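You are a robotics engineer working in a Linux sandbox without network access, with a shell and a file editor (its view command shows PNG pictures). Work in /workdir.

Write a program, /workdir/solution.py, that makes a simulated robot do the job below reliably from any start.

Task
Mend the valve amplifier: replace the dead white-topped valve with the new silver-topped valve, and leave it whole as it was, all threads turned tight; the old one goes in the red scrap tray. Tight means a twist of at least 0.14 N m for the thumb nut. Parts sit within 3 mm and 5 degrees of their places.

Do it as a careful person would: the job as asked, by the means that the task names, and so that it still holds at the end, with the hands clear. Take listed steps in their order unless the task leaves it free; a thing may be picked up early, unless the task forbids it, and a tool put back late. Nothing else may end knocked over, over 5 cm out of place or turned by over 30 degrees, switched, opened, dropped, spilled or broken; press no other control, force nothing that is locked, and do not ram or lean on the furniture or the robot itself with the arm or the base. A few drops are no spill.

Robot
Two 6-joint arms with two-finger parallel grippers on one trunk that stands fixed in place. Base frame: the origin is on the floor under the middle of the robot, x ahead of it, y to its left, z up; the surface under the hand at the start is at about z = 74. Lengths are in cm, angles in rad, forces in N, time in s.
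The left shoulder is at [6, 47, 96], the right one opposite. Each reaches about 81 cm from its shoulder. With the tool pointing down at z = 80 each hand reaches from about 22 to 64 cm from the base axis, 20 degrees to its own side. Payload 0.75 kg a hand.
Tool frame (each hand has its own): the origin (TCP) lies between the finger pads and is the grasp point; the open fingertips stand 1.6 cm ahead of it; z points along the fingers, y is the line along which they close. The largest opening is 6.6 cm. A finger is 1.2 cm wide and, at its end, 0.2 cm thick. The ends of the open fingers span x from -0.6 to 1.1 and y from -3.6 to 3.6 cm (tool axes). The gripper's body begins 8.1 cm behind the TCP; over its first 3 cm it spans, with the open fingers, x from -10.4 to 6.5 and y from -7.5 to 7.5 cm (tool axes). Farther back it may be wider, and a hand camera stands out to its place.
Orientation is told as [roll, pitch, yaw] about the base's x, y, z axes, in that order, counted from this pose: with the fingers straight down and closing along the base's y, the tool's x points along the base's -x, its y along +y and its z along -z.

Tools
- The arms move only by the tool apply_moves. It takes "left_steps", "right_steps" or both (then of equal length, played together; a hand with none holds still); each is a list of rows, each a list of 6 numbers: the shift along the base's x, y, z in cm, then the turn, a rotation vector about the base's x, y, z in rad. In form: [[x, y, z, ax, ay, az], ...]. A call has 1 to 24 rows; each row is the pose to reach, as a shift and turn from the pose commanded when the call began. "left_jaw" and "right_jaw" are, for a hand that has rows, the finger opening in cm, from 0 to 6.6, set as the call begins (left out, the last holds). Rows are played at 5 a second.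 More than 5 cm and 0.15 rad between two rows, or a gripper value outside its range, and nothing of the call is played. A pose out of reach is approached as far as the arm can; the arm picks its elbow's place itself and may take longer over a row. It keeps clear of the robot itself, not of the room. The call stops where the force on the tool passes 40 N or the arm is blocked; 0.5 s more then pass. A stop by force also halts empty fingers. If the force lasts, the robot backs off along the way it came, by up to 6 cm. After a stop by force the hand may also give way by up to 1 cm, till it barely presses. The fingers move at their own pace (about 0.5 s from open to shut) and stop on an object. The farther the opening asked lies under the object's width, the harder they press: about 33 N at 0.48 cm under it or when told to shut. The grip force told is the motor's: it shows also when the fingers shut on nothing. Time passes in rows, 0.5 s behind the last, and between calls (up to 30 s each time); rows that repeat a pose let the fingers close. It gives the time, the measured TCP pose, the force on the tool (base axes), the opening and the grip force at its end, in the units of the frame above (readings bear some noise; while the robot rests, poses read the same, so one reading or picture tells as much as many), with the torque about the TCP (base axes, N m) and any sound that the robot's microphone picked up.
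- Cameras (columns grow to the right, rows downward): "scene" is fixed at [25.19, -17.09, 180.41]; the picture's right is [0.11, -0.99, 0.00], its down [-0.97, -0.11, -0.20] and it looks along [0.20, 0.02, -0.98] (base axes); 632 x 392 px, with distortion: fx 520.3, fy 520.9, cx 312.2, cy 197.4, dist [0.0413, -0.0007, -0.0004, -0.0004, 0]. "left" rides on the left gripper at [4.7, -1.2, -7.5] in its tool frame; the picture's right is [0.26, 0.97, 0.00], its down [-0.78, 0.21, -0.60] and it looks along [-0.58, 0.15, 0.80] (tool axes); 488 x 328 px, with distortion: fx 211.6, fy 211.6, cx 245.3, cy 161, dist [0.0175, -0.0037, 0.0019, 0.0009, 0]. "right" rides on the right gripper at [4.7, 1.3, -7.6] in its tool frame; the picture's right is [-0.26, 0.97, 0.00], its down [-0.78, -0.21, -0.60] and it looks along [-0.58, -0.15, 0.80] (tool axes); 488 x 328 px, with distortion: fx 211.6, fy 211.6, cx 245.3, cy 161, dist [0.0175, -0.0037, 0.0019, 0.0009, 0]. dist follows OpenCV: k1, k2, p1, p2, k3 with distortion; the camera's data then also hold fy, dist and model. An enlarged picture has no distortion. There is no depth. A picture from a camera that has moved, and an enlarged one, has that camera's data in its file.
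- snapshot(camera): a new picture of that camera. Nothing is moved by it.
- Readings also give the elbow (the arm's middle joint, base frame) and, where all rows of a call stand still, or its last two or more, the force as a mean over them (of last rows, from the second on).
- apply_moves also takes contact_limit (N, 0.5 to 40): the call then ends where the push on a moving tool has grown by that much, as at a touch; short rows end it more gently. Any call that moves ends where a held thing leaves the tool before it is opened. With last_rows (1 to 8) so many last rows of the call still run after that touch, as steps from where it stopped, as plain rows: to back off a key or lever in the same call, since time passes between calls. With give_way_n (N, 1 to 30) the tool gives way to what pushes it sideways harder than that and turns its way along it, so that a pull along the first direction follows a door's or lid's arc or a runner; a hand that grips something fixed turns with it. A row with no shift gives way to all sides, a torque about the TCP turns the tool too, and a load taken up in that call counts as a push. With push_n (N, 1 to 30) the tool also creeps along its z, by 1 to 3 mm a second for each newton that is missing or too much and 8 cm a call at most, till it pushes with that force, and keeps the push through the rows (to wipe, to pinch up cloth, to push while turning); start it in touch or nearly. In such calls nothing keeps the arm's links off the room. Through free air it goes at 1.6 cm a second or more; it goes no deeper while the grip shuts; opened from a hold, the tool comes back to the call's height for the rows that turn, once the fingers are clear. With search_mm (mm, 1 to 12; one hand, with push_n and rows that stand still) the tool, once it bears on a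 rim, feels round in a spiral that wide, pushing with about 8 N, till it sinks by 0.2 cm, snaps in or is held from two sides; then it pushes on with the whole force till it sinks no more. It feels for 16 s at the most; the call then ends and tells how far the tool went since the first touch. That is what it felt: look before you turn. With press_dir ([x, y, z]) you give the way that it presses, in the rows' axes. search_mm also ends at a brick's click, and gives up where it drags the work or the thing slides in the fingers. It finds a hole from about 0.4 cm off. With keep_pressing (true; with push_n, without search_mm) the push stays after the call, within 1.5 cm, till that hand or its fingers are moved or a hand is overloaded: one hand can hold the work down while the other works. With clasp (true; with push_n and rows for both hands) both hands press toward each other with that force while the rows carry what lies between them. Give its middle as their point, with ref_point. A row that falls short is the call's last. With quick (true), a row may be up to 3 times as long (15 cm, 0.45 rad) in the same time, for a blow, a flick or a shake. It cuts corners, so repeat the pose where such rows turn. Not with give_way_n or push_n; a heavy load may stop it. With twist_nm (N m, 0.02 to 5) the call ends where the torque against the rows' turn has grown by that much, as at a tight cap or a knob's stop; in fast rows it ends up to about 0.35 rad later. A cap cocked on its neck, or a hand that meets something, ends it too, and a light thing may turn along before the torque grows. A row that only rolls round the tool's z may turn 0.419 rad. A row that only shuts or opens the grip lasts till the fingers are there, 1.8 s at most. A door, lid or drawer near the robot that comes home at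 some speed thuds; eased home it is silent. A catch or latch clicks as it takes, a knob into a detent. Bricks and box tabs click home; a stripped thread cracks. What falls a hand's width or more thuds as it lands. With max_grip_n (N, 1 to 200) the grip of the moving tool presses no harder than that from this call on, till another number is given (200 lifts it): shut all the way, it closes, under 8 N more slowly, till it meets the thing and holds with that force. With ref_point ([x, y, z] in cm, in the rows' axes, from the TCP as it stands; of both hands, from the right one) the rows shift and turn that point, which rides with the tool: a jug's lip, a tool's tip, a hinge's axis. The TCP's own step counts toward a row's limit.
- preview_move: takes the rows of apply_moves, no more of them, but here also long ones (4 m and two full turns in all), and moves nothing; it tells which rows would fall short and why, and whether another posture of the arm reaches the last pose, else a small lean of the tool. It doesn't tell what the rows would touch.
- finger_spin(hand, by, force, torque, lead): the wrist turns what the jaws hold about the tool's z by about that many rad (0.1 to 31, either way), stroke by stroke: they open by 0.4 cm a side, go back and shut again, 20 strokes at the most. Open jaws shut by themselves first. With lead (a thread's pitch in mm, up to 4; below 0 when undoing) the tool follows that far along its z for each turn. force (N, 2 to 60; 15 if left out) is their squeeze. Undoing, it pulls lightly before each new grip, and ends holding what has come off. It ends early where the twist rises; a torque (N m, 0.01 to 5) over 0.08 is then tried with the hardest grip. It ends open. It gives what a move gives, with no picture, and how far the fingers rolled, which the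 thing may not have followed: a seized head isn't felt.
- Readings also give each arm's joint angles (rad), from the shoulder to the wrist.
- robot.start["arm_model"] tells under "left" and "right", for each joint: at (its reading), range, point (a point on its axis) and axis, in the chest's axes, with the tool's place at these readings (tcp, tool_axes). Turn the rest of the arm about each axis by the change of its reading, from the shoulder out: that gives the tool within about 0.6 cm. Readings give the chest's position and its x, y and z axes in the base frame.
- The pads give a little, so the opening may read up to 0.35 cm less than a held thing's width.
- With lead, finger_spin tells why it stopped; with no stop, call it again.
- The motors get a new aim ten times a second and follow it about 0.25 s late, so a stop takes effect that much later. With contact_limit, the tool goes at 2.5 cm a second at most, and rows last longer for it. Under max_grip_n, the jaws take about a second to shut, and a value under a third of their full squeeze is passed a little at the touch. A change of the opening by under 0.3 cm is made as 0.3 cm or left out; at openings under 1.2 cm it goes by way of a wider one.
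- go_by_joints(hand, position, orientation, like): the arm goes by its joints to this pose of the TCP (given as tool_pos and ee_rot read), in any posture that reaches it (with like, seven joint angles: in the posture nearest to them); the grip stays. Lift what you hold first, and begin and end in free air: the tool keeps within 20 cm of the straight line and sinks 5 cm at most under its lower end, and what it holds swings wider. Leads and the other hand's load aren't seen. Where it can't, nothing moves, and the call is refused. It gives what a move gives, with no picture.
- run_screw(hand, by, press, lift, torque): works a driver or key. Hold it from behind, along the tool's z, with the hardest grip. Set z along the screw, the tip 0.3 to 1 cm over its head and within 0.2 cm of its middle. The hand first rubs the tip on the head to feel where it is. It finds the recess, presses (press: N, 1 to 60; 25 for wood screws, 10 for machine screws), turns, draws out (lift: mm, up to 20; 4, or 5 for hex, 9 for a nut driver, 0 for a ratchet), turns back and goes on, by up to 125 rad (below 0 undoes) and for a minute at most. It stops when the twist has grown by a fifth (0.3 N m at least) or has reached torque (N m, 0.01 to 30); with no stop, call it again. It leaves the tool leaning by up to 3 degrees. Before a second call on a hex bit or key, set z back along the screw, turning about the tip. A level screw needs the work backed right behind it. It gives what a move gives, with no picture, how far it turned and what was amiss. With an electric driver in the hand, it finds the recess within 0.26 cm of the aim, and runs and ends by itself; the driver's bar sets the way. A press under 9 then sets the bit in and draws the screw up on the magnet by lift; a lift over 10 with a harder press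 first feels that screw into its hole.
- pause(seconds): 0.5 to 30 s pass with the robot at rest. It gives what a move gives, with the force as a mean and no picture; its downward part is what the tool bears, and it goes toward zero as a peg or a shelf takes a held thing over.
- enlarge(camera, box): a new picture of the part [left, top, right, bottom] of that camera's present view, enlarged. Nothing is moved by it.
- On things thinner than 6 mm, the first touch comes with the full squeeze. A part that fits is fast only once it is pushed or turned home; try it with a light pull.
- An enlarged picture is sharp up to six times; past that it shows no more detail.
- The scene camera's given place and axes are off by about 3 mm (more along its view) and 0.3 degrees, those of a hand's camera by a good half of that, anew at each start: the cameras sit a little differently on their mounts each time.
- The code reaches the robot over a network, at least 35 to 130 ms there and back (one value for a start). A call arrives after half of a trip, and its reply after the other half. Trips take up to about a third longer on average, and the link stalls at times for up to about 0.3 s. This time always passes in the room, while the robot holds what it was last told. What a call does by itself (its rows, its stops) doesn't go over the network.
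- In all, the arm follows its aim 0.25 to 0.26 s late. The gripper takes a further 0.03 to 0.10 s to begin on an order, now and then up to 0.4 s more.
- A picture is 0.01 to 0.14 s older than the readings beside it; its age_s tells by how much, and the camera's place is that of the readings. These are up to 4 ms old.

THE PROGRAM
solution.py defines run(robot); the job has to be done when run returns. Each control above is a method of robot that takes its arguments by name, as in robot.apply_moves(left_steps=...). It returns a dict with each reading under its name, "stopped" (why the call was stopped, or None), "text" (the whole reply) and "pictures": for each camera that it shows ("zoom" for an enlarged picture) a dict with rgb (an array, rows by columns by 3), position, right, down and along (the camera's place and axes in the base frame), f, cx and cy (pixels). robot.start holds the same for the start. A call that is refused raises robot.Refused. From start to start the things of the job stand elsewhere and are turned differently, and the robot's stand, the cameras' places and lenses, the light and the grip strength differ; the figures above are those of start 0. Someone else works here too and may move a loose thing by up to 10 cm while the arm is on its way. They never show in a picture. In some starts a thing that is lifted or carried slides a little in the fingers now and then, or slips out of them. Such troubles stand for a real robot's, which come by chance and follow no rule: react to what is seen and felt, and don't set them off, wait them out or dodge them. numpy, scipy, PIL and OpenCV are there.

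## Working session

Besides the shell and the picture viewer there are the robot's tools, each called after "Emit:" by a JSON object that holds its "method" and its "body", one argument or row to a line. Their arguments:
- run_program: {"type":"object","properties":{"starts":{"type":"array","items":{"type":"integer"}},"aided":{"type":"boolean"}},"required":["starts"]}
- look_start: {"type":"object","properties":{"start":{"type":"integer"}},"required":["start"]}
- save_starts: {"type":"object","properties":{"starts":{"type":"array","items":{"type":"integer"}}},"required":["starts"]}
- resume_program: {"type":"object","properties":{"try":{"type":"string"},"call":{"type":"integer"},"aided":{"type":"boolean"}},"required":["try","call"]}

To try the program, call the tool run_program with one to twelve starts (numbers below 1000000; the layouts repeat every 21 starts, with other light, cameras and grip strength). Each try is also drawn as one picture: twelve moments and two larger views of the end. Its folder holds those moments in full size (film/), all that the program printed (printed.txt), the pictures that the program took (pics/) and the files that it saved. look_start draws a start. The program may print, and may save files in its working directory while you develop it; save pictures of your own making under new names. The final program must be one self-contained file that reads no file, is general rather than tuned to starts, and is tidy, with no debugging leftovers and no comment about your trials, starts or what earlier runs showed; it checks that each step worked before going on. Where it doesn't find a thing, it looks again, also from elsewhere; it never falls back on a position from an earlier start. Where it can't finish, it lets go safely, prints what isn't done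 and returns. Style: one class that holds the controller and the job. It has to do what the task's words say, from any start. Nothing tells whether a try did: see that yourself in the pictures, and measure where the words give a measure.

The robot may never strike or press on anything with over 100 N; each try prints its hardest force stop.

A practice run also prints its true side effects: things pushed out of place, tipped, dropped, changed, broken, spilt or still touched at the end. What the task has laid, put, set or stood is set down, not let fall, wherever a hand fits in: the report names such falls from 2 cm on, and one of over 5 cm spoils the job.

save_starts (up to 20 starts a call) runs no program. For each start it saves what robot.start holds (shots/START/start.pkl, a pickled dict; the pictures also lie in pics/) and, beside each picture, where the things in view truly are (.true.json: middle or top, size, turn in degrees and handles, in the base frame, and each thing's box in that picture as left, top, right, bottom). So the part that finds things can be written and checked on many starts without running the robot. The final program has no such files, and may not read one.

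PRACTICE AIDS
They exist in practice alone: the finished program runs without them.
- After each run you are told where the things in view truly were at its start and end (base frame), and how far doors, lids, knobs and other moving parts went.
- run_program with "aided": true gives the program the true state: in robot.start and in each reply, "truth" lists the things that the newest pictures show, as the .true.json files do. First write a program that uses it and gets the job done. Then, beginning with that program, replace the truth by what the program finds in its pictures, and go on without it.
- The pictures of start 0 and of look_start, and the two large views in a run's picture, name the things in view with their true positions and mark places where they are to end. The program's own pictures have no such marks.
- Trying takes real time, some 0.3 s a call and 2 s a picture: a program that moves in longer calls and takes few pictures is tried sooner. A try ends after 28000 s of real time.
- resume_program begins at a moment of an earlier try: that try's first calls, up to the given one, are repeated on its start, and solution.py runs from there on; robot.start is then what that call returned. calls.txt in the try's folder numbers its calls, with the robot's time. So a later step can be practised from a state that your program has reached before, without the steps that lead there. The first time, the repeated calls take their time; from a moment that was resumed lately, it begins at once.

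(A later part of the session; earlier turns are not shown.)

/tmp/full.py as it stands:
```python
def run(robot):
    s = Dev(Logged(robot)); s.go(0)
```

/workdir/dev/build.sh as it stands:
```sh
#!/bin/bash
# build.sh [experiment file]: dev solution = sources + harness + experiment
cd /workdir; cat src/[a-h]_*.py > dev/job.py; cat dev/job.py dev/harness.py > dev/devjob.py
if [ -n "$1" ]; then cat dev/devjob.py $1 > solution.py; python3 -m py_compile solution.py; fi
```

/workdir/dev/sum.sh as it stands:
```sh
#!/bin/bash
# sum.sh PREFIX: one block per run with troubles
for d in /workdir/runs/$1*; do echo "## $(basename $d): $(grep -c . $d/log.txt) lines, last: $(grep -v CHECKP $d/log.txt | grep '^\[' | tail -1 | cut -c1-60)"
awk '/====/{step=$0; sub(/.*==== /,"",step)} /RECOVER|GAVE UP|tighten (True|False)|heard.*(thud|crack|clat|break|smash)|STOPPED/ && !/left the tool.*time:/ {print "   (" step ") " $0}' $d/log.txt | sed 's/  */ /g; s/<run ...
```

Emit:
{"method": "resume_program", "body": {
  "try": "045_start149",
  "call": 702,
  "aided": true
}}

```text
start 149: the program ran to its end; ended at 1240 s after 254 calls; force stops 0; side effects: none; picture: runs/051_start149/film.png
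truly, at the start (base frame, cm): valve cage middle [45.7, -5.0, 82.6], turned -90.0 degrees; silver-topped valve middle [45.7, -2.6, 81.1], turned -90.0 degrees; silver-topped valve middle [35.0, -31.5, 75.5], turned 102.0 degrees; thumb nut middle [45.7, 2.8, 88.2], turned -90.0 degrees; thumb nut middle [45.7, -12.8, 88.2], turned -90.0 degrees; dead white-topped valve middle [45.7, -7.4, 81.1], turned -90.0 degrees; amp scrap top [46.0, 18.2, 74.4], turned -90.0 degrees; red scrap tray middle [46.0, 18.2, 75.4], turned -90.0 degrees; amplifier chassis middle [47.9, -5.0, 81.3], turned -90.0 degrees
truly, at the end (base frame, cm): valve cage middle [45.5, -5.1, 82.6], turned -90.0 degrees; thumb nut middle [45.6, 2.8, 88.2], turned 147.0 degrees; thumb nut middle [45.6, -12.8, 88.2], turned -12.0 degrees; dead white-topped valve middle [45.5, 18.9, 75.9], turned -178.0 degrees; amp scrap top [46.0, 18.2, 74.4], turned -90.0 degrees; pickup cover middle [51.5, 51.5, 74.9], turned -90.0 degrees; red scrap tray middle [46.0, 18.2, 75.4], turned -90.0 degrees; cream coil middle [47.5, 64.0, 74.6], turned -86.0 degrees
True [ 0.02  0.01  0.12  0.04  0.1   0.11  0.07 -0.    0.05  0.05  0.05  0.03  0.04  0.01  0.03  0.16  0.14  0.2   0.2   0.27  0.24] [(10.7, -69.0), (-12.8, -6.0)]
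True [0.24 0.29 0.21 0.26 0.25] [(10.7, -69.0), (-12.8, -12.0)]
False [ 0.05  0.08  0.06 -0.    0.03  0.02  0.03  0.04  0.06  0.02  0.04  0.02  0.07  0.07  0.04  0.08  0.08  0.04  0.05  0.06  0.04  0.04  0.08] [(2.8, -32.0), (-12.8, -12.0)]
True [ 0.05  0.08  0.05  0.07  0.05  0.06  0.03 -0.01  0.07  0.1   0.09  0.16  0.22  0.26  0.23  0.3 ] [(2.8, 148.0), (-12.8, -12.0)]
True [0.25 0.28 0.31] [(2.8, 147.0), (-12.8, -12.0)]
```

```bash
cd /workdir; dev/build.sh /tmp/full.py; cp -r src /tmp/src_052
```

```text
(no output)
```

Emit:
{"method": "run_program", "body": {
  "starts": [150,151,152,153,154,155,156,157,158,159,160,165]
}}

```text
start 150: the program ran to its end; ended at 1133 s after 813 calls; force stops 0; side effects: none; picture: runs/052_start150/film.png
truly, at the start (base frame, cm): valve cage middle [45.7, -5.0, 82.6], turned -90.0 degrees; silver-topped valve middle [37.1, -30.9, 75.5], turned -127.0 degrees; thumb nut middle [45.7, 2.8, 88.2], turned -90.0 degrees; thumb nut middle [45.7, -12.8, 88.2], turned -90.0 degrees; dead white-topped valve middle [45.7, -7.4, 81.1], turned -90.0 degrees; amp scrap top [46.0, 18.2, 74.4], turned -90.0 degrees; amplifier chassis middle [48.0, -5.0, 81.3], turned -90.0 degrees; red scrap tray middle [46.0, 18.2, 75.4], turned -90.0 degrees
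truly, at the end (base frame, cm): valve cage middle [45.6, -5.0, 82.6], turned -90.0 degrees; silver-topped valve middle [45.7, -7.4, 81.1], turned -2.0 degrees; thumb nut middle [45.7, 2.8, 88.2], turned 121.0 degrees; thumb nut middle [45.7, -12.8, 88.2], turned 0.0 degrees; dead white-topped valve middle [45.8, 18.2, 75.9], turned -179.0 degrees; amp scrap top [46.0, 18.2, 74.4], turned -90.0 degrees; pickup cover middle [51.5, 51.5, 74.9], turned -90.0 degrees; red scrap tray middle [46.0, 18.2, 75.4], turned -90.0 degrees; cream coil middle [47.5, 64.0, 74.6], turned -86.0 degrees
Trouble: the retainer is not where it was.

start 151: the program ran to its end; ended at 1234 s after 913 calls; force stops 0; side effects: none; picture: runs/052_start151/film.png
truly, at the start (base frame, cm): valve cage middle [45.7, -5.0, 82.6], turned -90.0 degrees; silver-topped valve middle [45.7, -2.6, 81.1], turned -90.0 degrees; silver-topped valve middle [54.2, -25.2, 75.5], turned 33.0 degrees; thumb nut middle [45.7, 2.8, 88.2], turned -90.0 degrees; thumb nut middle [45.7, -12.8, 88.2], turned -90.0 degrees; dead white-topped valve middle [45.7, -7.4, 81.1], turned -90.0 degrees; amp scrap top [46.0, 18.2, 74.4], turned -90.0 degrees; red scrap tray middle [46.0, 18.2, 75.4], turned -90.0 degrees; amplifier chassis middle [47.9, -5.0, 81.3], turned -90.0 degrees
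truly, at the end (base frame, cm): valve cage middle [45.7, -5.0, 82.6], turned -90.0 degrees; silver-topped valve middle [45.7, -7.4, 81.1], turned -47.0 degrees; thumb nut middle [45.7, 2.8, 88.2], turned 105.0 degrees; thumb nut middle [45.7, -12.8, 88.2], turned -50.0 degrees; dead white-topped valve middle [47.6, 18.4, 75.9], turned -175.0 degrees; amp scrap top [46.0, 18.2, 74.4], turned -90.0 degrees; pickup cover middle [51.5, 51.5, 74.9], turned -90.0 degrees; red scrap tray middle [46.0, 18.2, 75.4], turned -90.0 degrees; cream coil middle [47.5, 64.0, 74.6], turned -86.0 degrees
Trouble: the retainer is not where it was.
Trouble: the retainer is not where it was.
Trouble: the left hand does not get to its place.

start 152: the program ran to its end; ended at 1162 s after 817 calls; force stops 0; side effects: none; picture: runs/052_start152/film.png
truly, at the start (base frame, cm): valve cage middle [45.7, -5.0, 82.6], turned -90.0 degrees; silver-topped valve middle [58.5, -30.5, 75.5], turned 99.0 degrees; thumb nut middle [45.7, 2.8, 88.2], turned -90.0 degrees; thumb nut middle [45.7, -12.8, 88.2], turned -90.0 degrees; dead white-topped valve middle [45.7, -7.4, 81.1], turned -90.0 degrees; amp scrap top [46.0, 18.2, 74.4], turned -90.0 degrees; amplifier chassis middle [47.9, -5.0, 81.3], turned -90.0 degrees; red scrap tray middle [46.0, 18.2, 75.4], turned -90.0 degrees
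truly, at the end (base frame, cm): valve cage middle [45.7, -5.0, 82.6], turned -90.0 degrees; silver-topped valve middle [45.7, -2.6, 81.1], turned -90.0 degrees; silver-topped valve middle [45.7, -7.4, 81.1], turned -47.0 degrees; thumb nut middle [45.7, 2.8, 88.2], turned 118.0 degrees; thumb nut middle [45.7, -12.8, 88.2], turned -47.0 degrees; dead white-topped valve middle [47.2, 18.1, 75.9], turned -177.0 degrees; amp scrap top [46.0, 18.2, 74.4], turned -90.0 degrees; pickup cover middle [51.5, 51.5, 74.9], turned -90.0 degrees; red scrap tray middle [46.0, 18.2, 75.4], turned -90.0 degrees; cream coil middle [47.5, 64.0, 74.6], turned -86.0 degrees

start 153: the program ran to its end; ended at 1103 s after 762 calls; force stops 0; side effects: none; picture: runs/052_start153/film.png
truly, at the start (base frame, cm): valve cage middle [45.7, -5.0, 82.6], turned -90.0 degrees; silver-topped valve middle [45.7, -2.6, 81.1], turned -90.0 degrees; silver-topped valve middle [61.4, -30.6, 75.5], turned 145.0 degrees; thumb nut middle [45.7, 2.8, 88.2], turned -90.0 degrees; thumb nut middle [45.7, -12.8, 88.2], turned -90.0 degrees; dead white-topped valve middle [45.7, -7.4, 81.1], turned -90.0 degrees; amp scrap top [46.0, 18.2, 74.4], turned -90.0 degrees; red scrap tray middle [46.0, 18.2, 75.4], turned -90.0 degrees; amplifier chassis middle [47.9, -5.0, 81.3], turned -90.0 degrees
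truly, at the end (base frame, cm): valve cage middle [45.6, -5.1, 82.6], turned -90.0 degrees; thumb nut middle [45.7, 2.8, 88.2], turned 38.0 degrees; thumb nut middle [45.7, -12.8, 88.2], turned -47.0 degrees; dead white-topped valve middle [45.6, 18.4, 75.9], turned -178.0 degrees; amp scrap top [46.0, 18.2, 74.4], turned -90.0 degrees; pickup cover middle [51.5, 51.5, 74.9], turned -90.0 degrees; red scrap tray middle [46.0, 18.2, 75.4], turned -90.0 degrees; cream coil middle [47.5, 64.0, 74.6], turned -86.0 degrees

start 154: the program ran to its end; ended at 1236 s after 921 calls; force stops 0; side effects: none; picture: runs/052_start154/film.png
truly, at the start (base frame, cm): valve cage middle [45.7, -10.0, 82.6], turned -90.0 degrees; silver-topped valve middle [45.7, -7.6, 81.1], turned -90.0 degrees; silver-topped valve middle [54.4, -34.1, 75.5], turned -67.0 degrees; thumb nut middle [45.7, -2.2, 88.2], turned -90.0 degrees; thumb nut middle [45.7, -17.8, 88.2], turned -90.0 degrees; dead white-topped valve middle [45.7, -12.4, 81.1], turned -90.0 degrees; amp scrap top [46.0, 13.2, 74.4], turned -90.0 degrees; red scrap tray middle [46.0, 13.2, 75.4], turned -90.0 degrees; amplifier chassis middle [47.9, -10.0, 81.3], turned -90.0 degrees
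truly, at the end (base frame, cm): valve cage middle [45.5, -10.0, 82.6], turned -90.0 degrees; silver-topped valve middle [45.4, -7.7, 81.1], turned -89.0 degrees; thumb nut middle [45.4, -2.3, 88.2], turned 38.0 degrees; thumb nut middle [45.6, -17.9, 88.2], turned -50.0 degrees; dead white-topped valve middle [45.6, 13.0, 75.9], turned 180.0 degrees; amp scrap top [46.0, 13.2, 74.4], turned -90.0 degrees; pickup cover middle [51.5, 46.5, 74.9], turned -90.0 degrees; cream coil middle [47.5, 59.0, 74.6], turned -86.0 degrees; red scrap tray middle [46.0, 13.2, 75.4], turned -90.0 degrees; black coil middle [54.0, 59.0, 74.6], turned -93.0 degrees

start 155: the program ran to its end; ended at 1200 s after 875 calls; force stops 0; side effects: none; picture: runs/052_start155/film.png
truly, at the start (base frame, cm): valve cage middle [45.7, -10.0, 82.6], turned -90.0 degrees; silver-topped valve middle [45.7, -7.6, 81.1], turned -90.0 degrees; silver-topped valve middle [57.9, -35.2, 75.5], turned 28.0 degrees; thumb nut middle [45.7, -2.2, 88.2], turned -90.0 degrees; thumb nut middle [45.7, -17.8, 88.2], turned -90.0 degrees; dead white-topped valve middle [45.7, -12.4, 81.1], turned -90.0 degrees; amp scrap top [46.0, 13.2, 74.4], turned -90.0 degrees; red scrap tray middle [46.0, 13.2, 75.4], turned -90.0 degrees; amplifier chassis middle [47.9, -10.0, 81.3], turned -90.0 degrees
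truly, at the end (base frame, cm): valve cage middle [45.5, -10.2, 82.6], turned -89.0 degrees; silver-topped valve middle [45.5, -7.7, 81.1], turned -89.0 degrees; thumb nut middle [45.4, -2.3, 88.2], turned 53.0 degrees; thumb nut middle [45.6, -17.9, 88.2], turned -46.0 degrees; dead white-topped valve middle [45.6, 13.2, 75.9], turned -178.0 degrees; amp scrap top [46.2, 13.2, 74.4], turned -90.0 degrees; pickup cover middle [51.5, 46.5, 74.9], turned -90.0 degrees; cream coil middle [47.5, 59.0, 74.6], turned -86.0 degrees; red scrap tray middle [46.2, 13.2, 75.4], turned -90.0 degrees; black coil middle [54.0, 59.0, 74.6], turned -93.0 degrees
Trouble: the right arm was stopped (stopped in row 10 (right hand): the held thing left the tool; the commanded pose is now the measured one).
Trouble: the retainer is not where it was.

start 156: the program ran to its end; ended at 1200 s after 812 calls; force stops 0; side effects: none; picture: runs/052_start156/film.png
truly, at the start (base frame, cm): valve cage middle [45.7, -10.0, 82.6], turned -90.0 degrees; silver-topped valve middle [45.7, -7.6, 81.1], turned -90.0 degrees; silver-topped valve middle [51.1, -30.2, 75.5], turned -52.0 degrees; thumb nut middle [45.7, -2.2, 88.2], turned -90.0 degrees; thumb nut middle [45.7, -17.8, 88.2], turned -90.0 degrees; dead white-topped valve middle [45.7, -12.4, 81.1], turned -90.0 degrees; amp scrap top [46.0, 13.2, 74.4], turned -90.0 degrees; red scrap tray middle [46.0, 13.2, 75.4], turned -90.0 degrees; amplifier chassis middle [48.0, -10.0, 81.3], turned -90.0 degrees
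truly, at the end (base frame, cm): valve cage middle [45.6, -9.9, 82.6], turned -90.0 degrees; silver-topped valve middle [45.7, -7.6, 81.1], turned -90.0 degrees; thumb nut middle [45.7, -2.2, 88.2], turned 68.0 degrees; thumb nut middle [45.7, -17.8, 88.2], turned -48.0 degrees; dead white-topped valve middle [45.8, 13.0, 75.9], turned -179.0 degrees; amp scrap top [46.0, 13.2, 74.4], turned -90.0 degrees; pickup cover middle [51.5, 46.5, 74.9], turned -90.0 degrees; cream coil middle [47.5, 59.0, 74.6], turned -86.0 degrees; red scrap tray middle [46.0, 13.2, 75.4], turned -90.0 degrees; black coil middle [54.0, 59.0, 74.6], turned -93.0 degrees

start 157: the program ran to its end; ended at 1148 s after 861 calls; force stops 0; side effects: none; picture: runs/052_start157/film.png
truly, at the start (base frame, cm): valve cage middle [45.7, -5.0, 82.6], turned -90.0 degrees; silver-topped valve middle [45.7, -2.6, 81.1], turned -90.0 degrees; silver-topped valve middle [53.0, -35.3, 75.5], turned 24.0 degrees; thumb nut middle [45.7, 2.8, 88.2], turned -90.0 degrees; thumb nut middle [45.7, -12.8, 88.2], turned -90.0 degrees; dead white-topped valve middle [45.7, -7.4, 81.1], turned -90.0 degrees; amp scrap top [46.0, 18.2, 74.4], turned -90.0 degrees; red scrap tray middle [46.0, 18.2, 75.4], turned -90.0 degrees; amplifier chassis middle [47.9, -5.0, 81.3], turned -90.0 degrees
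truly, at the end (base frame, cm): valve cage middle [45.6, -5.0, 82.6], turned -90.0 degrees; thumb nut middle [45.7, 2.8, 88.2], turned 171.0 degrees; thumb nut middle [45.7, -12.8, 88.2], turned -8.0 degrees; dead white-topped valve middle [43.8, 18.4, 75.9], turned -178.0 degrees; amp scrap top [46.0, 18.2, 74.4], turned -90.0 degrees; pickup cover middle [51.5, 51.5, 74.9], turned -90.0 degrees; red scrap tray middle [46.0, 18.2, 75.4], turned -90.0 degrees; cream coil middle [47.5, 64.0, 74.6], turned -86.0 degrees
Trouble: the right hand does not get to its place.

start 158: the program ran to its end; ended at 1062 s after 772 calls; force stops 0; side effects: none; picture: runs/052_start158/film.png
truly, at the start (base frame, cm): valve cage middle [45.7, -15.0, 82.6], turned -90.0 degrees; silver-topped valve middle [45.7, -12.6, 81.1], turned -90.0 degrees; silver-topped valve middle [57.2, -36.1, 75.5], turned 98.0 degrees; thumb nut middle [45.7, -7.2, 88.2], turned -90.0 degrees; thumb nut middle [45.7, -22.8, 88.2], turned -90.0 degrees; dead white-topped valve middle [45.7, -17.4, 81.1], turned -90.0 degrees; amp scrap top [46.0, 8.2, 74.4], turned -90.0 degrees; red scrap tray middle [46.0, 8.2, 75.4], turned -90.0 degrees; amplifier chassis middle [48.0, -15.0, 81.3], turned -90.0 degrees
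truly, at the end (base frame, cm): valve cage middle [45.5, -15.0, 82.6], turned -90.0 degrees; silver-topped valve middle [45.6, -12.6, 81.1], turned -90.0 degrees; thumb nut middle [45.6, -7.2, 88.2], turned -8.0 degrees; thumb nut middle [45.7, -22.8, 88.2], turned -48.0 degrees; dead white-topped valve middle [45.5, 7.8, 75.9], turned -178.0 degrees; amp scrap top [46.0, 8.2, 74.4], turned -90.0 degrees; pickup cover middle [51.5, 41.5, 74.9], turned -90.0 degrees; cream coil middle [47.5, 54.0, 74.6], turned -86.0 degrees; black coil middle [54.0, 54.0, 74.6], turned -93.0 degrees; amplifier chassis middle [47.9, -15.0, 81.3], turned -90.0 degrees
Trouble: the new valve is not where it was.

start 159: the program ran to its end; ended at 1111 s after 812 calls; force stops 0; side effects: none; picture: runs/052_start159/film.png
truly, at the start (base frame, cm): valve cage middle [45.7, -5.0, 82.6], turned -90.0 degrees; silver-topped valve middle [32.3, 1.4, 75.5], turned -62.0 degrees; thumb nut middle [45.7, 2.8, 88.2], turned -90.0 degrees; thumb nut middle [45.7, -12.8, 88.2], turned -90.0 degrees; dead white-topped valve middle [45.7, -7.4, 81.1], turned -90.0 degrees; amp scrap top [46.0, 18.2, 74.4], turned -90.0 degrees; red scrap tray middle [46.0, 18.2, 75.4], turned -90.0 degrees; amplifier chassis middle [48.0, -5.0, 81.3], turned -90.0 degrees
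truly, at the end (base frame, cm): valve cage middle [45.6, -5.0, 82.6], turned -90.0 degrees; silver-topped valve middle [45.6, -7.4, 81.1], turned 43.0 degrees; thumb nut middle [45.6, 2.8, 88.2], turned 115.0 degrees; thumb nut middle [45.7, -12.8, 88.2], turned -2.0 degrees; dead white-topped valve middle [45.5, 18.3, 75.9], turned -179.0 degrees; amp scrap top [46.2, 18.2, 74.4], turned -90.0 degrees; pickup cover middle [51.5, 51.5, 74.9], turned -90.0 degrees; red scrap tray middle [46.2, 18.2, 75.4], turned -90.0 degrees; cream coil middle [47.5, 64.0, 74.6], turned -86.0 degrees

start 160: the program ran to its end; ended at 1062 s after 788 calls; force stops 0; side effects: none; picture: runs/052_start160/film.png
truly, at the start (base frame, cm): valve cage middle [45.7, -15.0, 82.6], turned -90.0 degrees; silver-topped valve middle [45.7, -12.6, 81.1], turned -90.0 degrees; silver-topped valve middle [53.3, -35.6, 75.5], turned -55.0 degrees; thumb nut middle [45.7, -7.2, 88.2], turned -90.0 degrees; thumb nut middle [45.7, -22.8, 88.2], turned -90.0 degrees; dead white-topped valve middle [45.7, -17.4, 81.1], turned -90.0 degrees; amp scrap top [46.0, 8.2, 74.4], turned -90.0 degrees; red scrap tray middle [46.0, 8.2, 75.4], turned -90.0 degrees; amplifier chassis middle [47.9, -15.0, 81.3], turned -90.0 degrees
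truly, at the end (base frame, cm): valve cage middle [45.6, -15.0, 82.6], turned -90.0 degrees; silver-topped valve middle [45.7, -12.6, 81.1], turned -90.0 degrees; silver-topped valve middle [45.7, -17.4, 81.1], turned -1.0 degrees; thumb nut middle [45.7, -7.2, 88.2], turned -7.0 degrees; thumb nut middle [45.6, -22.8, 88.2], turned -4.0 degrees; dead white-topped valve middle [45.2, 8.1, 75.9], turned -178.0 degrees; amp scrap top [46.0, 8.2, 74.4], turned -90.0 degrees; pickup cover middle [51.5, 41.5, 74.9], turned -90.0 degrees; cream coil middle [47.5, 54.0, 74.6], turned -86.0 degrees; black coil middle [54.0, 54.0, 74.6], turned -93.0 degrees; amplifier chassis middle [47.9, -15.0, 81.3], turned -90.0 degrees

start 165: the program ran to its end; ended at 1158 s after 869 calls; force stops 1, the hardest at 40 N; side effects: none; picture: runs/052_start165/film.png
truly, at the start (base frame, cm): valve cage middle [45.7, -15.0, 82.6], turned -90.0 degrees; silver-topped valve middle [45.7, -12.6, 81.1], turned -90.0 degrees; silver-topped valve middle [30.9, -18.3, 75.5], turned 175.0 degrees; thumb nut middle [45.7, -7.2, 88.2], turned -90.0 degrees; thumb nut middle [45.7, -22.8, 88.2], turned -90.0 degrees; dead white-topped valve middle [45.7, -17.4, 81.1], turned -90.0 degrees; amp scrap top [46.0, 8.2, 74.4], turned -90.0 degrees; red scrap tray middle [46.0, 8.2, 75.4], turned -90.0 degrees; amplifier chassis middle [48.0, -15.0, 81.3], turned -90.0 degrees
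truly, at the end (base frame, cm): valve cage middle [45.5, -15.1, 82.6], turned -90.0 degrees; silver-topped valve middle [45.6, -12.6, 81.1], turned -90.0 degrees; silver-topped valve middle [45.6, -17.4, 81.1], turned 44.0 degrees; thumb nut middle [45.6, -7.2, 88.2], turned 0.0 degrees; thumb nut middle [45.6, -22.8, 88.2], turned -1.0 degrees; dead white-topped valve middle [44.6, 8.0, 75.9], turned 180.0 degrees; amp scrap top [46.0, 8.2, 74.4], turned -90.0 degrees; pickup cover middle [51.5, 41.5, 74.9], turned -90.0 degrees; cream coil middle [47.5, 54.0, 74.6], turned -86.0 degrees; black coil middle [54.0, 54.0, 74.6], turned -93.0 degrees; amplifier chassis middle [47.9, -15.0, 81.3], turned -90.0 degrees
Trouble: the right arm was stopped (stopped in row 6 (right hand): the held thing left the tool; the commanded pose is now the measured one).
Trouble: the right arm was stopped (stopped in row 2 (right hand): the force on the tool passed its limit at 40 N (the readings are from after the stop); the commanded pose is now the measured one).
```

```bash
cd /workdir; dev/sum.sh 052 200 20 | sed 's/tighten \(True\|False\) \[.*\(.\{32\}\)\]/\1 ..\2/' | grep -v 'False \.\.' | cut -c1-150
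```

```text
## 052_start150: 443 lines, last: [1133s c813] END
 (11 put the retainer back) [638s c444] RECOVER the retainer is not where it was
 (15 tighten the right nut) [965s c701] True ..06 0.05 0.07 0.23 0.23 0.28 0.29 2.06 32.3
 (15 tighten the right nut) [974s c709] tighten True [0.22 0.29 0.22 0.27 0.23] 2.06 32.2
 (16 tighten the left nut) [1114s c800] True ...06 0.09 0.16 0.17 0.19 0.2 0.27 2.09 32.1
 (16 tighten the left nut) [1124s c809] tighten True [0.27 0.25 0.29] 2.09 31.9
## 052_start151: 492 lines, last: [1234s c913] END
 (11 put the retainer back) [637s c441] RECOVER the retainer is not where it was
 (11 put the retainer back) [647s c449] RECOVER the retainer is not where it was
 (15 tighten the right nut) [1039s c779] True ..04 0.09 0.16 0.22 0.24 0.26 0.31 2.08 33.1
 (15 tighten the right nut) [1046s c784] tighten True [0.32 0.28] 2.1 32.7
 (16 tighten the left nut) [1096s c815] RECOVER the left hand does not get to its place
 (16 tighten the left nut) [1218s c902] True ..0.07 0.1 0.2 0.14 0.21 0.22 0.25 2.1 32.6
 (16 tighten the left nut) [1226s c909] tighten True [0.27 0.24 0.27 0.29] 2.08 33.4
## 052_start152: 448 lines, last: [1162s c817] END
 (15 tighten the right nut) [996s c711] True ...07 0.12 0.1 0.11 0.19 0.26 0.31 2.07 33.2
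 (15 tighten the right nut) [1003s c716] tighten True [0.29 0.3 ] 2.11 32.7
 (16 tighten the left nut) [1146s c808] True ..05 0.06 0.19 0.19 0.29 0.25 0.3  2.09 33.3
 (16 tighten the left nut) [1153s c813] tighten True [0.27 0.31] 2.08 33.5
## 052_start153: 426 lines, last: [1103s c762] END
 (15 tighten the right nut) [924s c644] True ..0.12 0.1 0.11 0.2 0.21 0.31 0.29 2.08 33.4
 (15 tighten the right nut) [933s c652] tighten True [0.2 0.19 0.26 0.22 0.3 ] 2.07 32.8
 (16 tighten the left nut) [1081s c747] True ..6 -0.02 0.06 0.18 0.22 0.26 0.29 2.11 32.7
 (16 tighten the left nut) [1095s c758] tighten True [0.27 0.25 0.27 0.27] 2.11 32.8
## 052_start154: 473 lines, last: [1236s c921] END
 (15 tighten the right nut) [1029s c781] True ..2 -0.02 0.04 0.17 0.19 0.26 0.28 2.07 33.2
 (15 tighten the right nut) [1040s c790] tighten True [0.15 0.23 0.18 0.23 0.28 0.24] 2.07 32.5
 (16 tighten the left nut) [1210s c907] True ...06 0.12 0.16 0.16 0.23 0.2 0.21 2.11 32.7
 (16 tighten the left nut) [1222s c916] tighten True [0.26 0.28] 2.07 33.3
## 052_start155: 462 lines, last: [1200s c875] END
 (7 lift the retainer off) [533s c357] RECOVER the right ( 10 (right hand): the held thing left the tool
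 (11 put the retainer back) [665s c465] RECOVER the retainer is not where it was
 (15 tighten the right nut) [997s c730] True ..02 -0.01 0.1 0.15 0.19 0.22 0.37 2.08 33.2
 (15 tighten the right nut) [1004s c735] tighten True [0.3 0.25] 2.09 32.9
 (16 tighten the left nut) [1178s c861] True ...07 0.12 0.15 0.17 0.23 0.3 0.3  2.08 32.7
 (16 tighten the left nut) [1187s c870] tighten True [0.26 0.25 0.22 0.2 0.29] 2.09 33.2
## 052_start156: 435 lines, last: [1200s c812] END
 (15 tighten the right nut) [938s c629] True ..02 0.09 0.18 0.24 0.22 0.28 0.31 2.06 33.2
 (15 tighten the right nut) [954s c643] tighten True [0.21 0.17 0.26 0.22 0.28] 2.06 33.5
 (16 tighten the left nut) [1166s c793] True ..14 0.13 0.15 0.17 0.18 0.28 0.25 2.08 33.0
 (16 tighten the left nut) [1186s c807] tighten True [0.26 0.27 0.29] 2.08 33.0
## 052_start157: 459 lines, last: [1148s c861] END
 (11 put the retainer back) [670s c485] RECOVER the right hand does not get to its place
 (15 tighten the right nut) [956s c724] True ..02 0.04 0.08 0.15 0.18 0.26 0.29 2.07 33.2
 (15 tighten the right nut) [962s c729] tighten True [0.26 0.3 ] 2.11 33.2
 (16 tighten the left nut) [1132s c849] True ..04 0.09 0.19 0.21 0.26 0.25 0.27 2.11 33.1
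 (16 tighten the left nut) [1140s c857] tighten True [0.24 0.27 0.34] 2.09 32.7
## 052_start158: 442 lines, last: [1062s c772] END
 (1 stand the new valve up) [37s c26] RECOVER the new valve is not where it was
 (15 tighten the right nut) [894s c658] True ...04 0.06 0.13 0.12 0.19 0.3 0.26 2.08 32.7
 (15 tighten the right nut) [904s c667] tighten True [0.24 0.19 0.21 0.25 0.21 0.32] 2.08 32.9
 (16 tighten the left nut) [1040s c760] True ..11 0.14 0.16 0.21 0.19 0.22 0.25 2.08 33.1
 (16 tighten the left nut) [1049s c767] tighten True [0.26 0.27 0.27 0.3 ] 2.08 33.1
## 052_start159: 443 lines, last: [1111s c812] END
 (15 tighten the right nut) [938s c692] True ...06 0.07 0.13 0.2 0.23 0.27 0.29 2.08 33.2
 (15 tighten the right nut) [945s c697] tighten True [0.3 0.26] 2.08 32.7
 (16 tighten the left nut) [1092s c798] True ...08 0.14 0.15 0.19 0.21 0.2 0.2  2.12 33.1
 (16 tighten the left nut) [1103s c808] tighten True [0.25 0.27 0.26 0.23 0.27] 2.12 32.6
## 052_start160: 433 lines, last: [1062s c788] END
 (15 tighten the right nut) [903s c680] True ..0. 0.08 0.16 0.16 0.25 0.28 0.33 2.08 33.0
 (15 tighten the right nut) [912s c688] tighten True [0.18 0.28 0.22 0.25 0.32] 2.06 33.3
 (16 tighten the left nut) [1042s c778] True ...02 0.08 0.16 0.2 0.22 0.28 0.3  2.06 33.1
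 (16 tighten the left nut) [1049s c783] tighten True [0.34 0.26] 2.06 32.7
## 052_start165: 468 lines, last: [1158s c869] END
 (11 put the retainer back) [648s c467] RECOVER the right ( 6 (right hand): the held thing left the tool
 (12 push the left cap on) STOPPED:  2 (right hand): the force on the tool passed its limit at 40 N (the readings are from after the stop)
 (12 push the left cap on) [723s c531] RECOVER the right ( 2 (right hand): the force on the tool passed its limit at 40 N (the readings are from after
 (15 tighten the right nut) [992s c752] True ...04 0.06 0.27 0.16 0.2 0.19 0.25 2.09 33.3
 (15 tighten the right nut) [1000s c760] tighten True [0.29 0.23 0.27 0.27 0.28] 2.09 33.4
 (16 tighten the left nut) [1137s c856] True ..03 0.12 0.12 0.25 0.22 0.25 0.21 2.09 32.5
 (16 tighten the left nut) [1146s c864] tighten True [0.27 0.2 0.21 0.28 0.24] 2.06 32.9
```

```bash
cd /workdir; sed -n '/==== 11/,/==== 13/p' runs/052_start165/log.txt | cut -c1-170; echo; sed -n '/==== 11/,/==== 12/p' runs/052_start157/log.txt | cut -c1-170 | head -30
```

```text
[628s c452] ==== 11 put the retainer back
[628s c452] plan retainer 1.54 0.4s right [ 0.    0.37  2.29 -0.06  0.45 -1.66] -> [ 0.    0.   11.02] [ 0.72  0.63  1.29 -0.06  1.18 -0.93]
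  v84 locate r 0.53 n77 far 1.5 [-0.    0.01  0.14] [ 0.  -0.   0.7] 
  v85 spot retainer 0.71 n182 [ -8.43 -32.99   0.14] by [0.04 0.06 0.14] [ 0.4 -0.   0. ] 
  trim [-0.01 -0.16  0.57] -> [ 0.23 -0.01  0.42] [ 0.2 -1.  -0.2] 4 calls
  settled [ 0.18 -0.05  0.24] [-1.  -0.9  7.3]
[643s c464] grasp retainer 3.51 [-0.9  1.   1. ]
     STOPPED: stopped in row 6 (right hand): the held thing left the tool; the commanded pose is now the measured one ['time: 648.4', "right joints allow a turn about the
[648s c467] RECOVER <run_path>.Trouble: the right arm was stopped (stopped in row 6 (right hand): the held thing left the tool; the commanded pose is now the measured one
  v86 locate r 0.71 n76 far 0.5 [ 0.08  0.08 -0.08] [0.  0.1 0.1] 
  v87 recognise retainer 0.44 [ -8.18 -26.19  -0.02] [0. 0. 1.] n137 5.1s
  v87 tint 0.88 of 121
  v88 locate r 0.70 n187 far 1.4 [ 0.06 -0.04 -0.12] [-0.4 -0.3  0.1] 
  v89 recognise retainer 0.68 [ -8.16 -31.23  -0.1 ] [0. 0. 1.] n186 3.2s
  v89 tint 0.88 of 121
[658s c476] plan retainer 1.53 0.4s right [ 0.06  0.37  2.28 -0.05  0.46 -1.6 ] -> [ 0.    0.   11.02] [ 0.72  0.62  1.3  -0.05  1.18 -0.93]
  v90 locate r 0.59 n74 far 1.5 [-0.13 -0.08  0.11] [0.1 0.1 0.4] 
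  v91 spot retainer 0.70 n178 [ -8.1  -31.17   0.05] by [0.06 0.06 0.05] [-0.3 -0.1  0.1] 
  trim [-0.02 -0.01  0.6 ] -> [0.32 0.01 0.44] [-0.2 -1.1  0.1] 2 calls
  settled [0.21 0.12 0.23] [-2.3 -0.7 13.1]
[672s c486] grasp retainer 3.51 [-6.5 -0.2  6.4]
  v92 locate r 0.80 n248 far 0.8 [ 0.1  -0.05  0.11] [ 0.1 -0.2 -0.4] 
  v93 inspect retainer 0.73 n305 [ 0.21 -0.01 -0.16] [-0.1 -0.3 -0.2] 
  v94 locate r 0.76 n281 far 0.6 [-0.07 -0.01 -0.06] [-0.1  0.1 -0. ] 
  v95 inspect retainer 0.73 n300 [ 0.2  -0.01 -0.16] [-0.1 -0.3 -0.2] 
  trim [-0.13  0.01  0.44] -> [0.06 0.11 0.48] [-0.4 -0.   0. ] 6 calls
  settled [-0.14 -0.2  -0.99] [-5.3 -3.3  2.8]
  v96 locate r 0.72 n159 far 0.4 [ 0.1   0.02 -0.03] [-0.1 -0.  -0.3] 
  v96 inspect retainer 0.76 n151 [ 0.18 -0.01 -0.14] [ 0.  -0.2 -0.2] 
[696s c508] height retainer seen 0.44 joints [-0.14 -0.2   0.49] force [-5.3 -3.3  2.8]
  v97 locate r 0.71 n165 far 0.2 [0.03 0.03 0.07] [ 0.1 -0.  -0.2] 
  v97 inspect retainer 0.69 n152 [-0.03 -0.01 -0.11] [ 0.1 -0.3 -0.1] 
[701s c512] height retainer seen -0.03 joints [ 0.02 -0.15 -0.07] force [ 3.   3.2 12.8]
[703s c513] release retainer off [ 0.    0.09 -0.01] force [6.9 7.5 3.8]
  v98 locate r 0.75 n678 far 1.5 [-0.02  0.03 -0.05] [ 0.2 -0.3 -0.1] 
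  v99 spot retainer 0.77 n171 [ 0.01  0.02 11.  ] by [ 0.01  0.02 -0.02] [-0.   0.  -0.1] 
[705s c517] CHECKPOINT 12
[705s c517] ==== 12 push the left cap on
[705s c517] plan left cap 0.95 3.8s right [ 0.56  0.33  2.34 -0.12  0.58 -0.24] -> [ 0.    5.6  11.32] [ 0.83  0.88  0.81 -0.16  1.52 -0.81]
  v100 locate r 0.90 n26 far 0.2 [0.06 0.03 0.02] [ 0.  -0.1  0.1] 
  v101 spot left cap 0.58 n50 [-16.65 -19.89  -0.01] by [-0.07 -0.07 -0.01] [ 0.1 -0.1 -0. ] 
  trim [-0.05  0.07  0.51] -> [0.28 0.18 0.35] [ 0.5 -0.8  0.4] 6 calls
  settled [0.18 0.15 0.08] [-1.6 -1.7  3.9]
     STOPPED: stopped in row 2 (right hand): the force on the tool passed its limit at 40 N (the readings are from after the stop); the commanded pose is now the measured
[723s c531] grasp left cap 1.36 [-1.7 -0.4 -0.1]
[723s c531] RECOVER <run_path>.Trouble: the right arm was stopped (stopped in row 2 (right hand): the force on the tool passed its limit at 40 N (the readings are from af
[726s c535] plan left cap 1.02 1.9s right [0.48 0.33 2.36 0.06 0.55 0.3 ] -> [ 0.    5.6  11.32] [ 0.83  0.88  0.81 -0.16  1.52 -0.8 ]
  v102 locate r 0.66 n94 far 0.5 [-0.04 -0.05  0.04] [-0.1  0.1  0.1] 
  v103 spot left cap 0.52 n50 [-16.71 -20.22   0.01] by [-0.06 -0.32  0.01] [ 0.1 -0.   0. ] 
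  trim [ 0.12 -0.09  0.56] -> [0.25 0.14 0.37] [ 0.6 -0.8 -0.5] 2 calls
  settled [0.17 0.04 0.07] [-1.5 -0.2  2.4]
[738s c545] grasp left cap 1.25 [-1.7 -2.  -0.1]
  v104 locate r 0.76 n335 far 1.1 [0.13 0.   0.03] [ 0.2 -0.5 -0.4] 
  v105 inspect left cap 0.57 n34 [-0.08 -0.01 -0.05] [ 0.   0.7 -0. ] 
  v106 locate r 0.75 n305 far 0.8 [ 0.05 -0.03 -0.02] [ 0.1 -0.1 -0.1] 
  v107 inspect left cap 0.68 n46 [-0.05 -0.02 -0.11] [ 0.   0.5 -0. ] 
  trim [ 0.05 -0.16  0.2 ] -> [0.05 0.23 0.78] [ 0.9  0.1 -0.2] 9 calls
  settled [-0.12 -0.1  -1.1 ] [4.4 6.2 5.5]
  v108 locate r 0.75 n207 far 1.5 [ 0.01 -0.02 -0.03] [ 0.8 -0.2  0.4] 
  v108 inspect left cap 0.65 n23 [-0.05 -0.02 -0.1 ] [ 0.   0.3 -0. ] 
[765s c571] height left cap seen 0.02 joints [-0.12 -0.1   0.08] force [4.4 6.2 5.5]
     heard: snap call 572
  v109 locate r 0.74 n212 far 2.3 [ 0.07  0.27 -0.03] [-1.  -0.2 -0.2] 
  v109 inspect left cap 0.62 n23 [-0.06 -0.03 -0.1 ] [ 0.   0.1 -0. ] 
[770s c575] height left cap seen -0.23 joints [-0.11 -0.05 -0.2 ] force [ 4.9  5.6 23.9]
[773s c576] release left cap off [-0.2  -0.07 -0.21] force [-10.8  -9.3  -3.1]
  v110 locate r 0.67 n495 far 2.6 [ 0.18  0.11 -0.09] [ 0.   0.  -0.6] 
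  v111 spot left cap 0.67 n40 [-0.03  5.59 11.31] by [-0.03 -0.01 -0.01] [0.  0.1 0. ] 
[775s c580] CHECKPOINT 13
[775s c580] ==== 13 push the right cap on

[632s c455] ==== 11 put the retainer back
[632s c455] plan retainer 1.48 0.3s right [ 0.3   0.4   2.21 -0.02  0.51 -1.28] -> [ 0.    0.   11.02] [ 0.83  0.94  0.71 -0.02  1.47 -0.75]
  v84 locate r 0.70 n90 far 1.1 [-0.02 -0.05 -0.01] [-0.1  0.   0.8] 
  v85 spot retainer 0.73 n177 [ -8.32 -32.92   0.12] by [0.02 0.02 0.12] [-0.3 -0.1  0. ] 
  trim [-0.1  -0.06  0.52] -> [0.3  0.1  0.55] [ 0.2 -0.6 -0.3] 5 calls
  settled [0.38 0.15 0.26] [-3.9 -1.6 11.2]
[649s c468] grasp retainer 3.51 [-3.  -0.4 -0.1]
  v86 locate r 0.72 n244 far 1.3 [-0.   -0.    0.09] [ 0.3  0.3 -0.1] 
  v87 inspect retainer 0.75 n301 [ 0.2  -0.01 -0.14] [-0.1 -0.2 -0.6] 
  v88 locate r 0.73 n276 far 0.9 [0.   0.06 0.04] [-0.  -0.2 -0. ] 
  v89 inspect retainer 0.76 n296 [ 0.18 -0.01 -0.15] [-0.1 -0.1 -0.6] 
[670s c485] RECOVER <run_path>.Trouble: the right hand does not get to its place
[671s c486] plan retainer 1.57 0.1s right  -> [ 0.    0.   11.02] [ 0.83  0.96  0.68 -0.02  1.49 -0.73]
  v90 locate r 0.73 n245 far 1.0 [ 0.07 -0.05  0.1 ] [ 0.2  0.2 -0.1] 
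  v91 inspect retainer 0.77 n303 [ 0.22 -0.02 -0.14] [-0.1 -0.7 -0.5] 
  v92 locate r 0.72 n281 far 1.3 [-0.09  0.08 -0.07] [-0.1 -0.1  0. ] 
  v93 inspect retainer 0.77 n297 [ 0.2  -0.01 -0.15] [-0.2 -0.6 -0.5] 
  trim [0.01 0.02 0.34] -> [0.01 0.02 0.34] [-0.1 -0.7 -0.2] 0 calls
  settled [-0.07 -0.14 -0.9 ] [-4.5 -6.   1.1]
  v94 locate r 0.71 n156 far 0.2 [ 0.   -0.01 -0.01] [ 0.  -0.1 -0.1] 
  v94 inspect retainer 0.82 n149 [ 0.2  -0.01 -0.14] [ 0.  -1.5 -0.4] 
[683s c500] height retainer seen 0.55 joints [-0.07 -0.14  0.58] force [-4.5 -6.   1.1]
  v95 locate r 0.71 n165 far 0.2 [-0.02 -0.   -0.  ] [-0.  -0.1 -0. ] 
  v95 inspect retainer 0.76 n150 [-0.04 -0.01 -0.11] [ 0.  -1.  -0.3] 
[688s c504] height retainer seen -0.01 joints [-0.01 -0.09  0.03] force [ 9.6 10.3 14.2]
[690s c505] release retainer off [0.06 0.13 0.01] force [7.2 7.9 1.5]
  v96 locate r 0.77 n680 far 0.7 [-0.03  0.06  0.01] [-0.1 -0.  -0. ] 
  v97 spot retainer 0.81 n170 [-0.01 -0.03 11.06] by [-0.01 -0.03  0.04] [0.2 0.1 0. ] 
[692s c509] CHECKPOINT 12
[692s c509] ==== 12 push the left cap on
```

```bash
cd /workdir; sed -n '/==== 11/,/grasp/p' runs/052_start151/log.txt | cut -c1-170;  sed -n '/==== 16/,/RECOVER/p' runs/052_start151/log.txt | cut -c1-170; echo; sed -n '/==== 7/,/==== 8/p' runs/052_start155/log.txt | cut -c1-170;  sed -n '/==== 11/,/grasp/p' runs/052_start155/log.txt | cut -c1-170
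```

```text
[630s c438] ==== 11 put the retainer back
[630s c438] plan retainer 1.48 0.2s right [ 0.27  0.4   2.21  0.02  0.52 -1.25] -> [ 0.    0.   11.02] [ 0.81  0.94  0.71  0.02  1.49 -0.74]
  v82 locate r 0.67 n94 far 0.8 [-0.1  -0.05 -0.04] [-0.1  0.2  0.5] 
  v83 spot retainer 0.01 n175 [ -9.01 -32.96   0.  ] by [-0.47  0.01  0.  ] [ 0.  -0.   3.6] BAD
[637s c441] RECOVER <run_path>.Trouble: the retainer is not where it was
  v84 locate r 0.78 n68 far 0.7 [ 0.04 -0.04  0.08] [ 0.1 -0.2  0. ] 
  v85 recognise retainer 0.51 [-14.77 -34.22   0.03] [ 0. -0.  1.] n80 3.0s
  v85 tint 0.88 of 121
  v86 recognise retainer 0.24 [-17.14 -20.6   -0.01] [-0. -0.  1.] n38 3.9s
  v86 tint 0.00 of 0
[642s c446] plan retainer 2.07 0.6s right [ 0.3   0.29  2.45  0.03  0.4  -1.22] -> [ 0.    0.   11.02] [ 0.81  0.95  0.7   0.03  1.5  -0.73]
  v87 locate r 0.73 n7 far 0.3 [-0.07 -0.01 -0.02] [-0.   0.1  0.2] BAD
  v88 spot retainer 0.36 n174 [-14.74 -34.18   0.04] by [0.03 0.04 0.04] [ 0.1 -0.  -0.3] BAD
[647s c449] RECOVER <run_path>.Trouble: the retainer is not where it was
  v89 locate r 0.76 n14 far 0.4 [-0.24  0.04 -0.03] [-0.1  0.1 -0.2] 
  v90 recognise retainer 0.42 [-14.71 -24.57   0.12] [-0.  0.  1.] n133 3.7s
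  v90 tint 0.86 of 121
  v91 recognise retainer 0.72 [-14.91 -29.19  -0.07] [-0.  0.  1.] n158 5.1s
  v91 tint 0.87 of 121
[651s c454] plan retainer 1.77 0.3s right [ 0.47  0.32  2.38  0.03  0.44 -1.04] -> [ 0.    0.   11.02] [ 0.81  0.95  0.69  0.03  1.5  -0.74]
  v92 locate r 0.74 n7 far 0.5 [0.01 0.1  0.04] [ 0.1 -0.1  0.1] BAD
  v93 spot retainer 0.65 n177 [-14.89 -29.35   0.1 ] by [ 0.02 -0.16  0.1 ] [ 0.4  0.  -0.2] 
  trim [-0.06 -0.01  0.64] -> [0.42 0.23 0.57] [ 0.6 -1.2 -0.3] 6 calls
  settled [0.39 0.15 0.23] [-6.8 -3.3 10.8]
[668s c468] grasp retainer 3.52 [-4.8 -0.6  2.9]
[1048s c786] ==== 16 tighten the left nut
[1048s c786] plan left nut 5.34 0.6s left [ 0.93  0.67  1.62 -0.02  0.82 -0.69] -> [ 0.   7.8 13.5] [ 0.85  0.94  0.62 -0.02  1.48  0.03]
  v151 locate l 0.80 n35 far 0.9 [-0.11 -0.13  0.11] [-0.4  0.1  0.2] 
  v152 spot left nut 0.67 n72 [-11.19  15.58  -0.  ] by [-0.04 -0.2  -0.  ] [ 0. -0.  0.] 
  trim [0.02 0.1  0.54] -> [ 0.07 -0.13  0.35] [-0.3 -0.1 -0. ] 1 calls
  settled [ 0.06 -0.12  0.14] [ 0.2 -1.4  4.9]
[1070s c797] grasp left nut 2.08 [ 0.8 -1.3 -0.1]
  v153 locate l 0.83 n186 far 2.9 [0.14 0.08 0.16] [0.4 0.5 0.5] 
  v154 inspect left nut 0.61 n98 [ 0.04  0.01 -0.  ] [-0.1  1.4  0. ] 
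  v155 locate l 0.79 n166 far 2.3 [-0.17 -0.02 -0.17] [ 0.3 -0.2 -0.1] 
  v156 inspect left nut 0.54 n100 [0.03 0.01 0.03] [-0.1  0.9  0. ] 
[1096s c815] RECOVER <run_path>.Trouble: the left hand does not get to its place

[512s c344] ==== 7 lift the retainer off
[512s c344] plan retainer 1.14 1.0s right [ 0.74  0.77  1.04  0.02  1.33 -0.73] -> [ -8. -33.   0.] [ 0.12  0.4   2.23  0.02  0.51 -1.36]
  v61 locate r 0.76 n668 far 1.3 [-0.04 -0.03  0.01] [0.2 0.1 0.1] 
  v62 spot retainer 0.79 n166 [ 0.    0.01 11.01] by [ 0.    0.01 -0.01] [0.  0.  0.1] 
  trim [ 0.2  -0.05  0.63] -> [-0.01  0.02  0.31] [-0.1  0.2 -0. ] 2 calls
  settled [-0.09 -0.02  0.01] [-6.9 -7.   0.3]
[527s c354] grasp retainer 3.51 [8.2 6.8 0.3]
     STOPPED: stopped in row 10 (right hand): the held thing left the tool; the commanded pose is now the measured one ['time: 533.0', "right joints allow a turn about th
[533s c357] RECOVER <run_path>.Trouble: the right arm was stopped (stopped in row 10 (right hand): the held thing left the tool; the commanded pose is now the measured on
  v63 locate r 0.49 n60 far 0.7 [ 0.08  0.01 -0.12] [-0.   0.1 -0.3] 
  v64 recognise retainer 0.61 [  3.85 -15.54   0.72] [-0. -0.  1.] n109 1.3s
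  v64 tint 0.86 of 121
  v65 recognise retainer 0.60 [  3.81 -15.56   0.71] [-0. -0.  1.] n117 2.8s
  v65 tint 0.87 of 121
[537s c364] CHECKPOINT 8
[537s c364] ==== 8 find the dead valve
[658s c462] ==== 11 put the retainer back
[658s c462] plan retainer 4.54 0.6s right [ 0.22  0.79  1.44  0.38  1.01 -1.88] -> [ 0.    0.   11.02] [ 0.57  0.53  1.49  0.33  0.97 -1.06]
  v87 locate r 0.64 n340 far 0.6 [-0.02  0.    0.03] [-0.2 -0.1  0.1] 
  v88 spot retainer 0.35 n137 [  3.37 -15.48   0.01] by [-0.48  0.05  0.01] [-0.  -0.   5.3] BAD
[665s c465] RECOVER <run_path>.Trouble: the retainer is not where it was
  v89 locate r 0.67 n366 far 0.6 [-0.05  0.    0.05] [-0.1 -0.2 -0. ] 
  v90 recognise retainer 0.42 [  3.53 -15.79   0.74] [-0. -0.  1.] n131 4.3s
  v90 tint 0.85 of 121
[669s c469] plan retainer 0.41 0.4s right [0.28 0.68 1.6  0.54 0.86 1.11] -> [ 0.    0.   11.02] [0.74 0.77 1.05 0.03 1.33 2.4 ]
  v91 locate r 0.71 n170 far 1.8 [ 0.15 -0.11 -0.01] [ 0.2 -0.1  0.6] 
  v92 spot retainer 0.67 n203 [  3.67 -16.02   2.37] by [ 0.07 -0.1   0.06] [ 0.7 -1.6  0.1] 
  trim [ 0.08 -0.    0.53] -> [0.1  0.04 0.37] [ 0.1 -0.4 -0.4] 2 calls
  settled [ 0.01 -0.    0.13] [ 1.1 -0.8  2.9]
[687s c480] grasp retainer 3.51 [2.4 1.4 0.8]
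```

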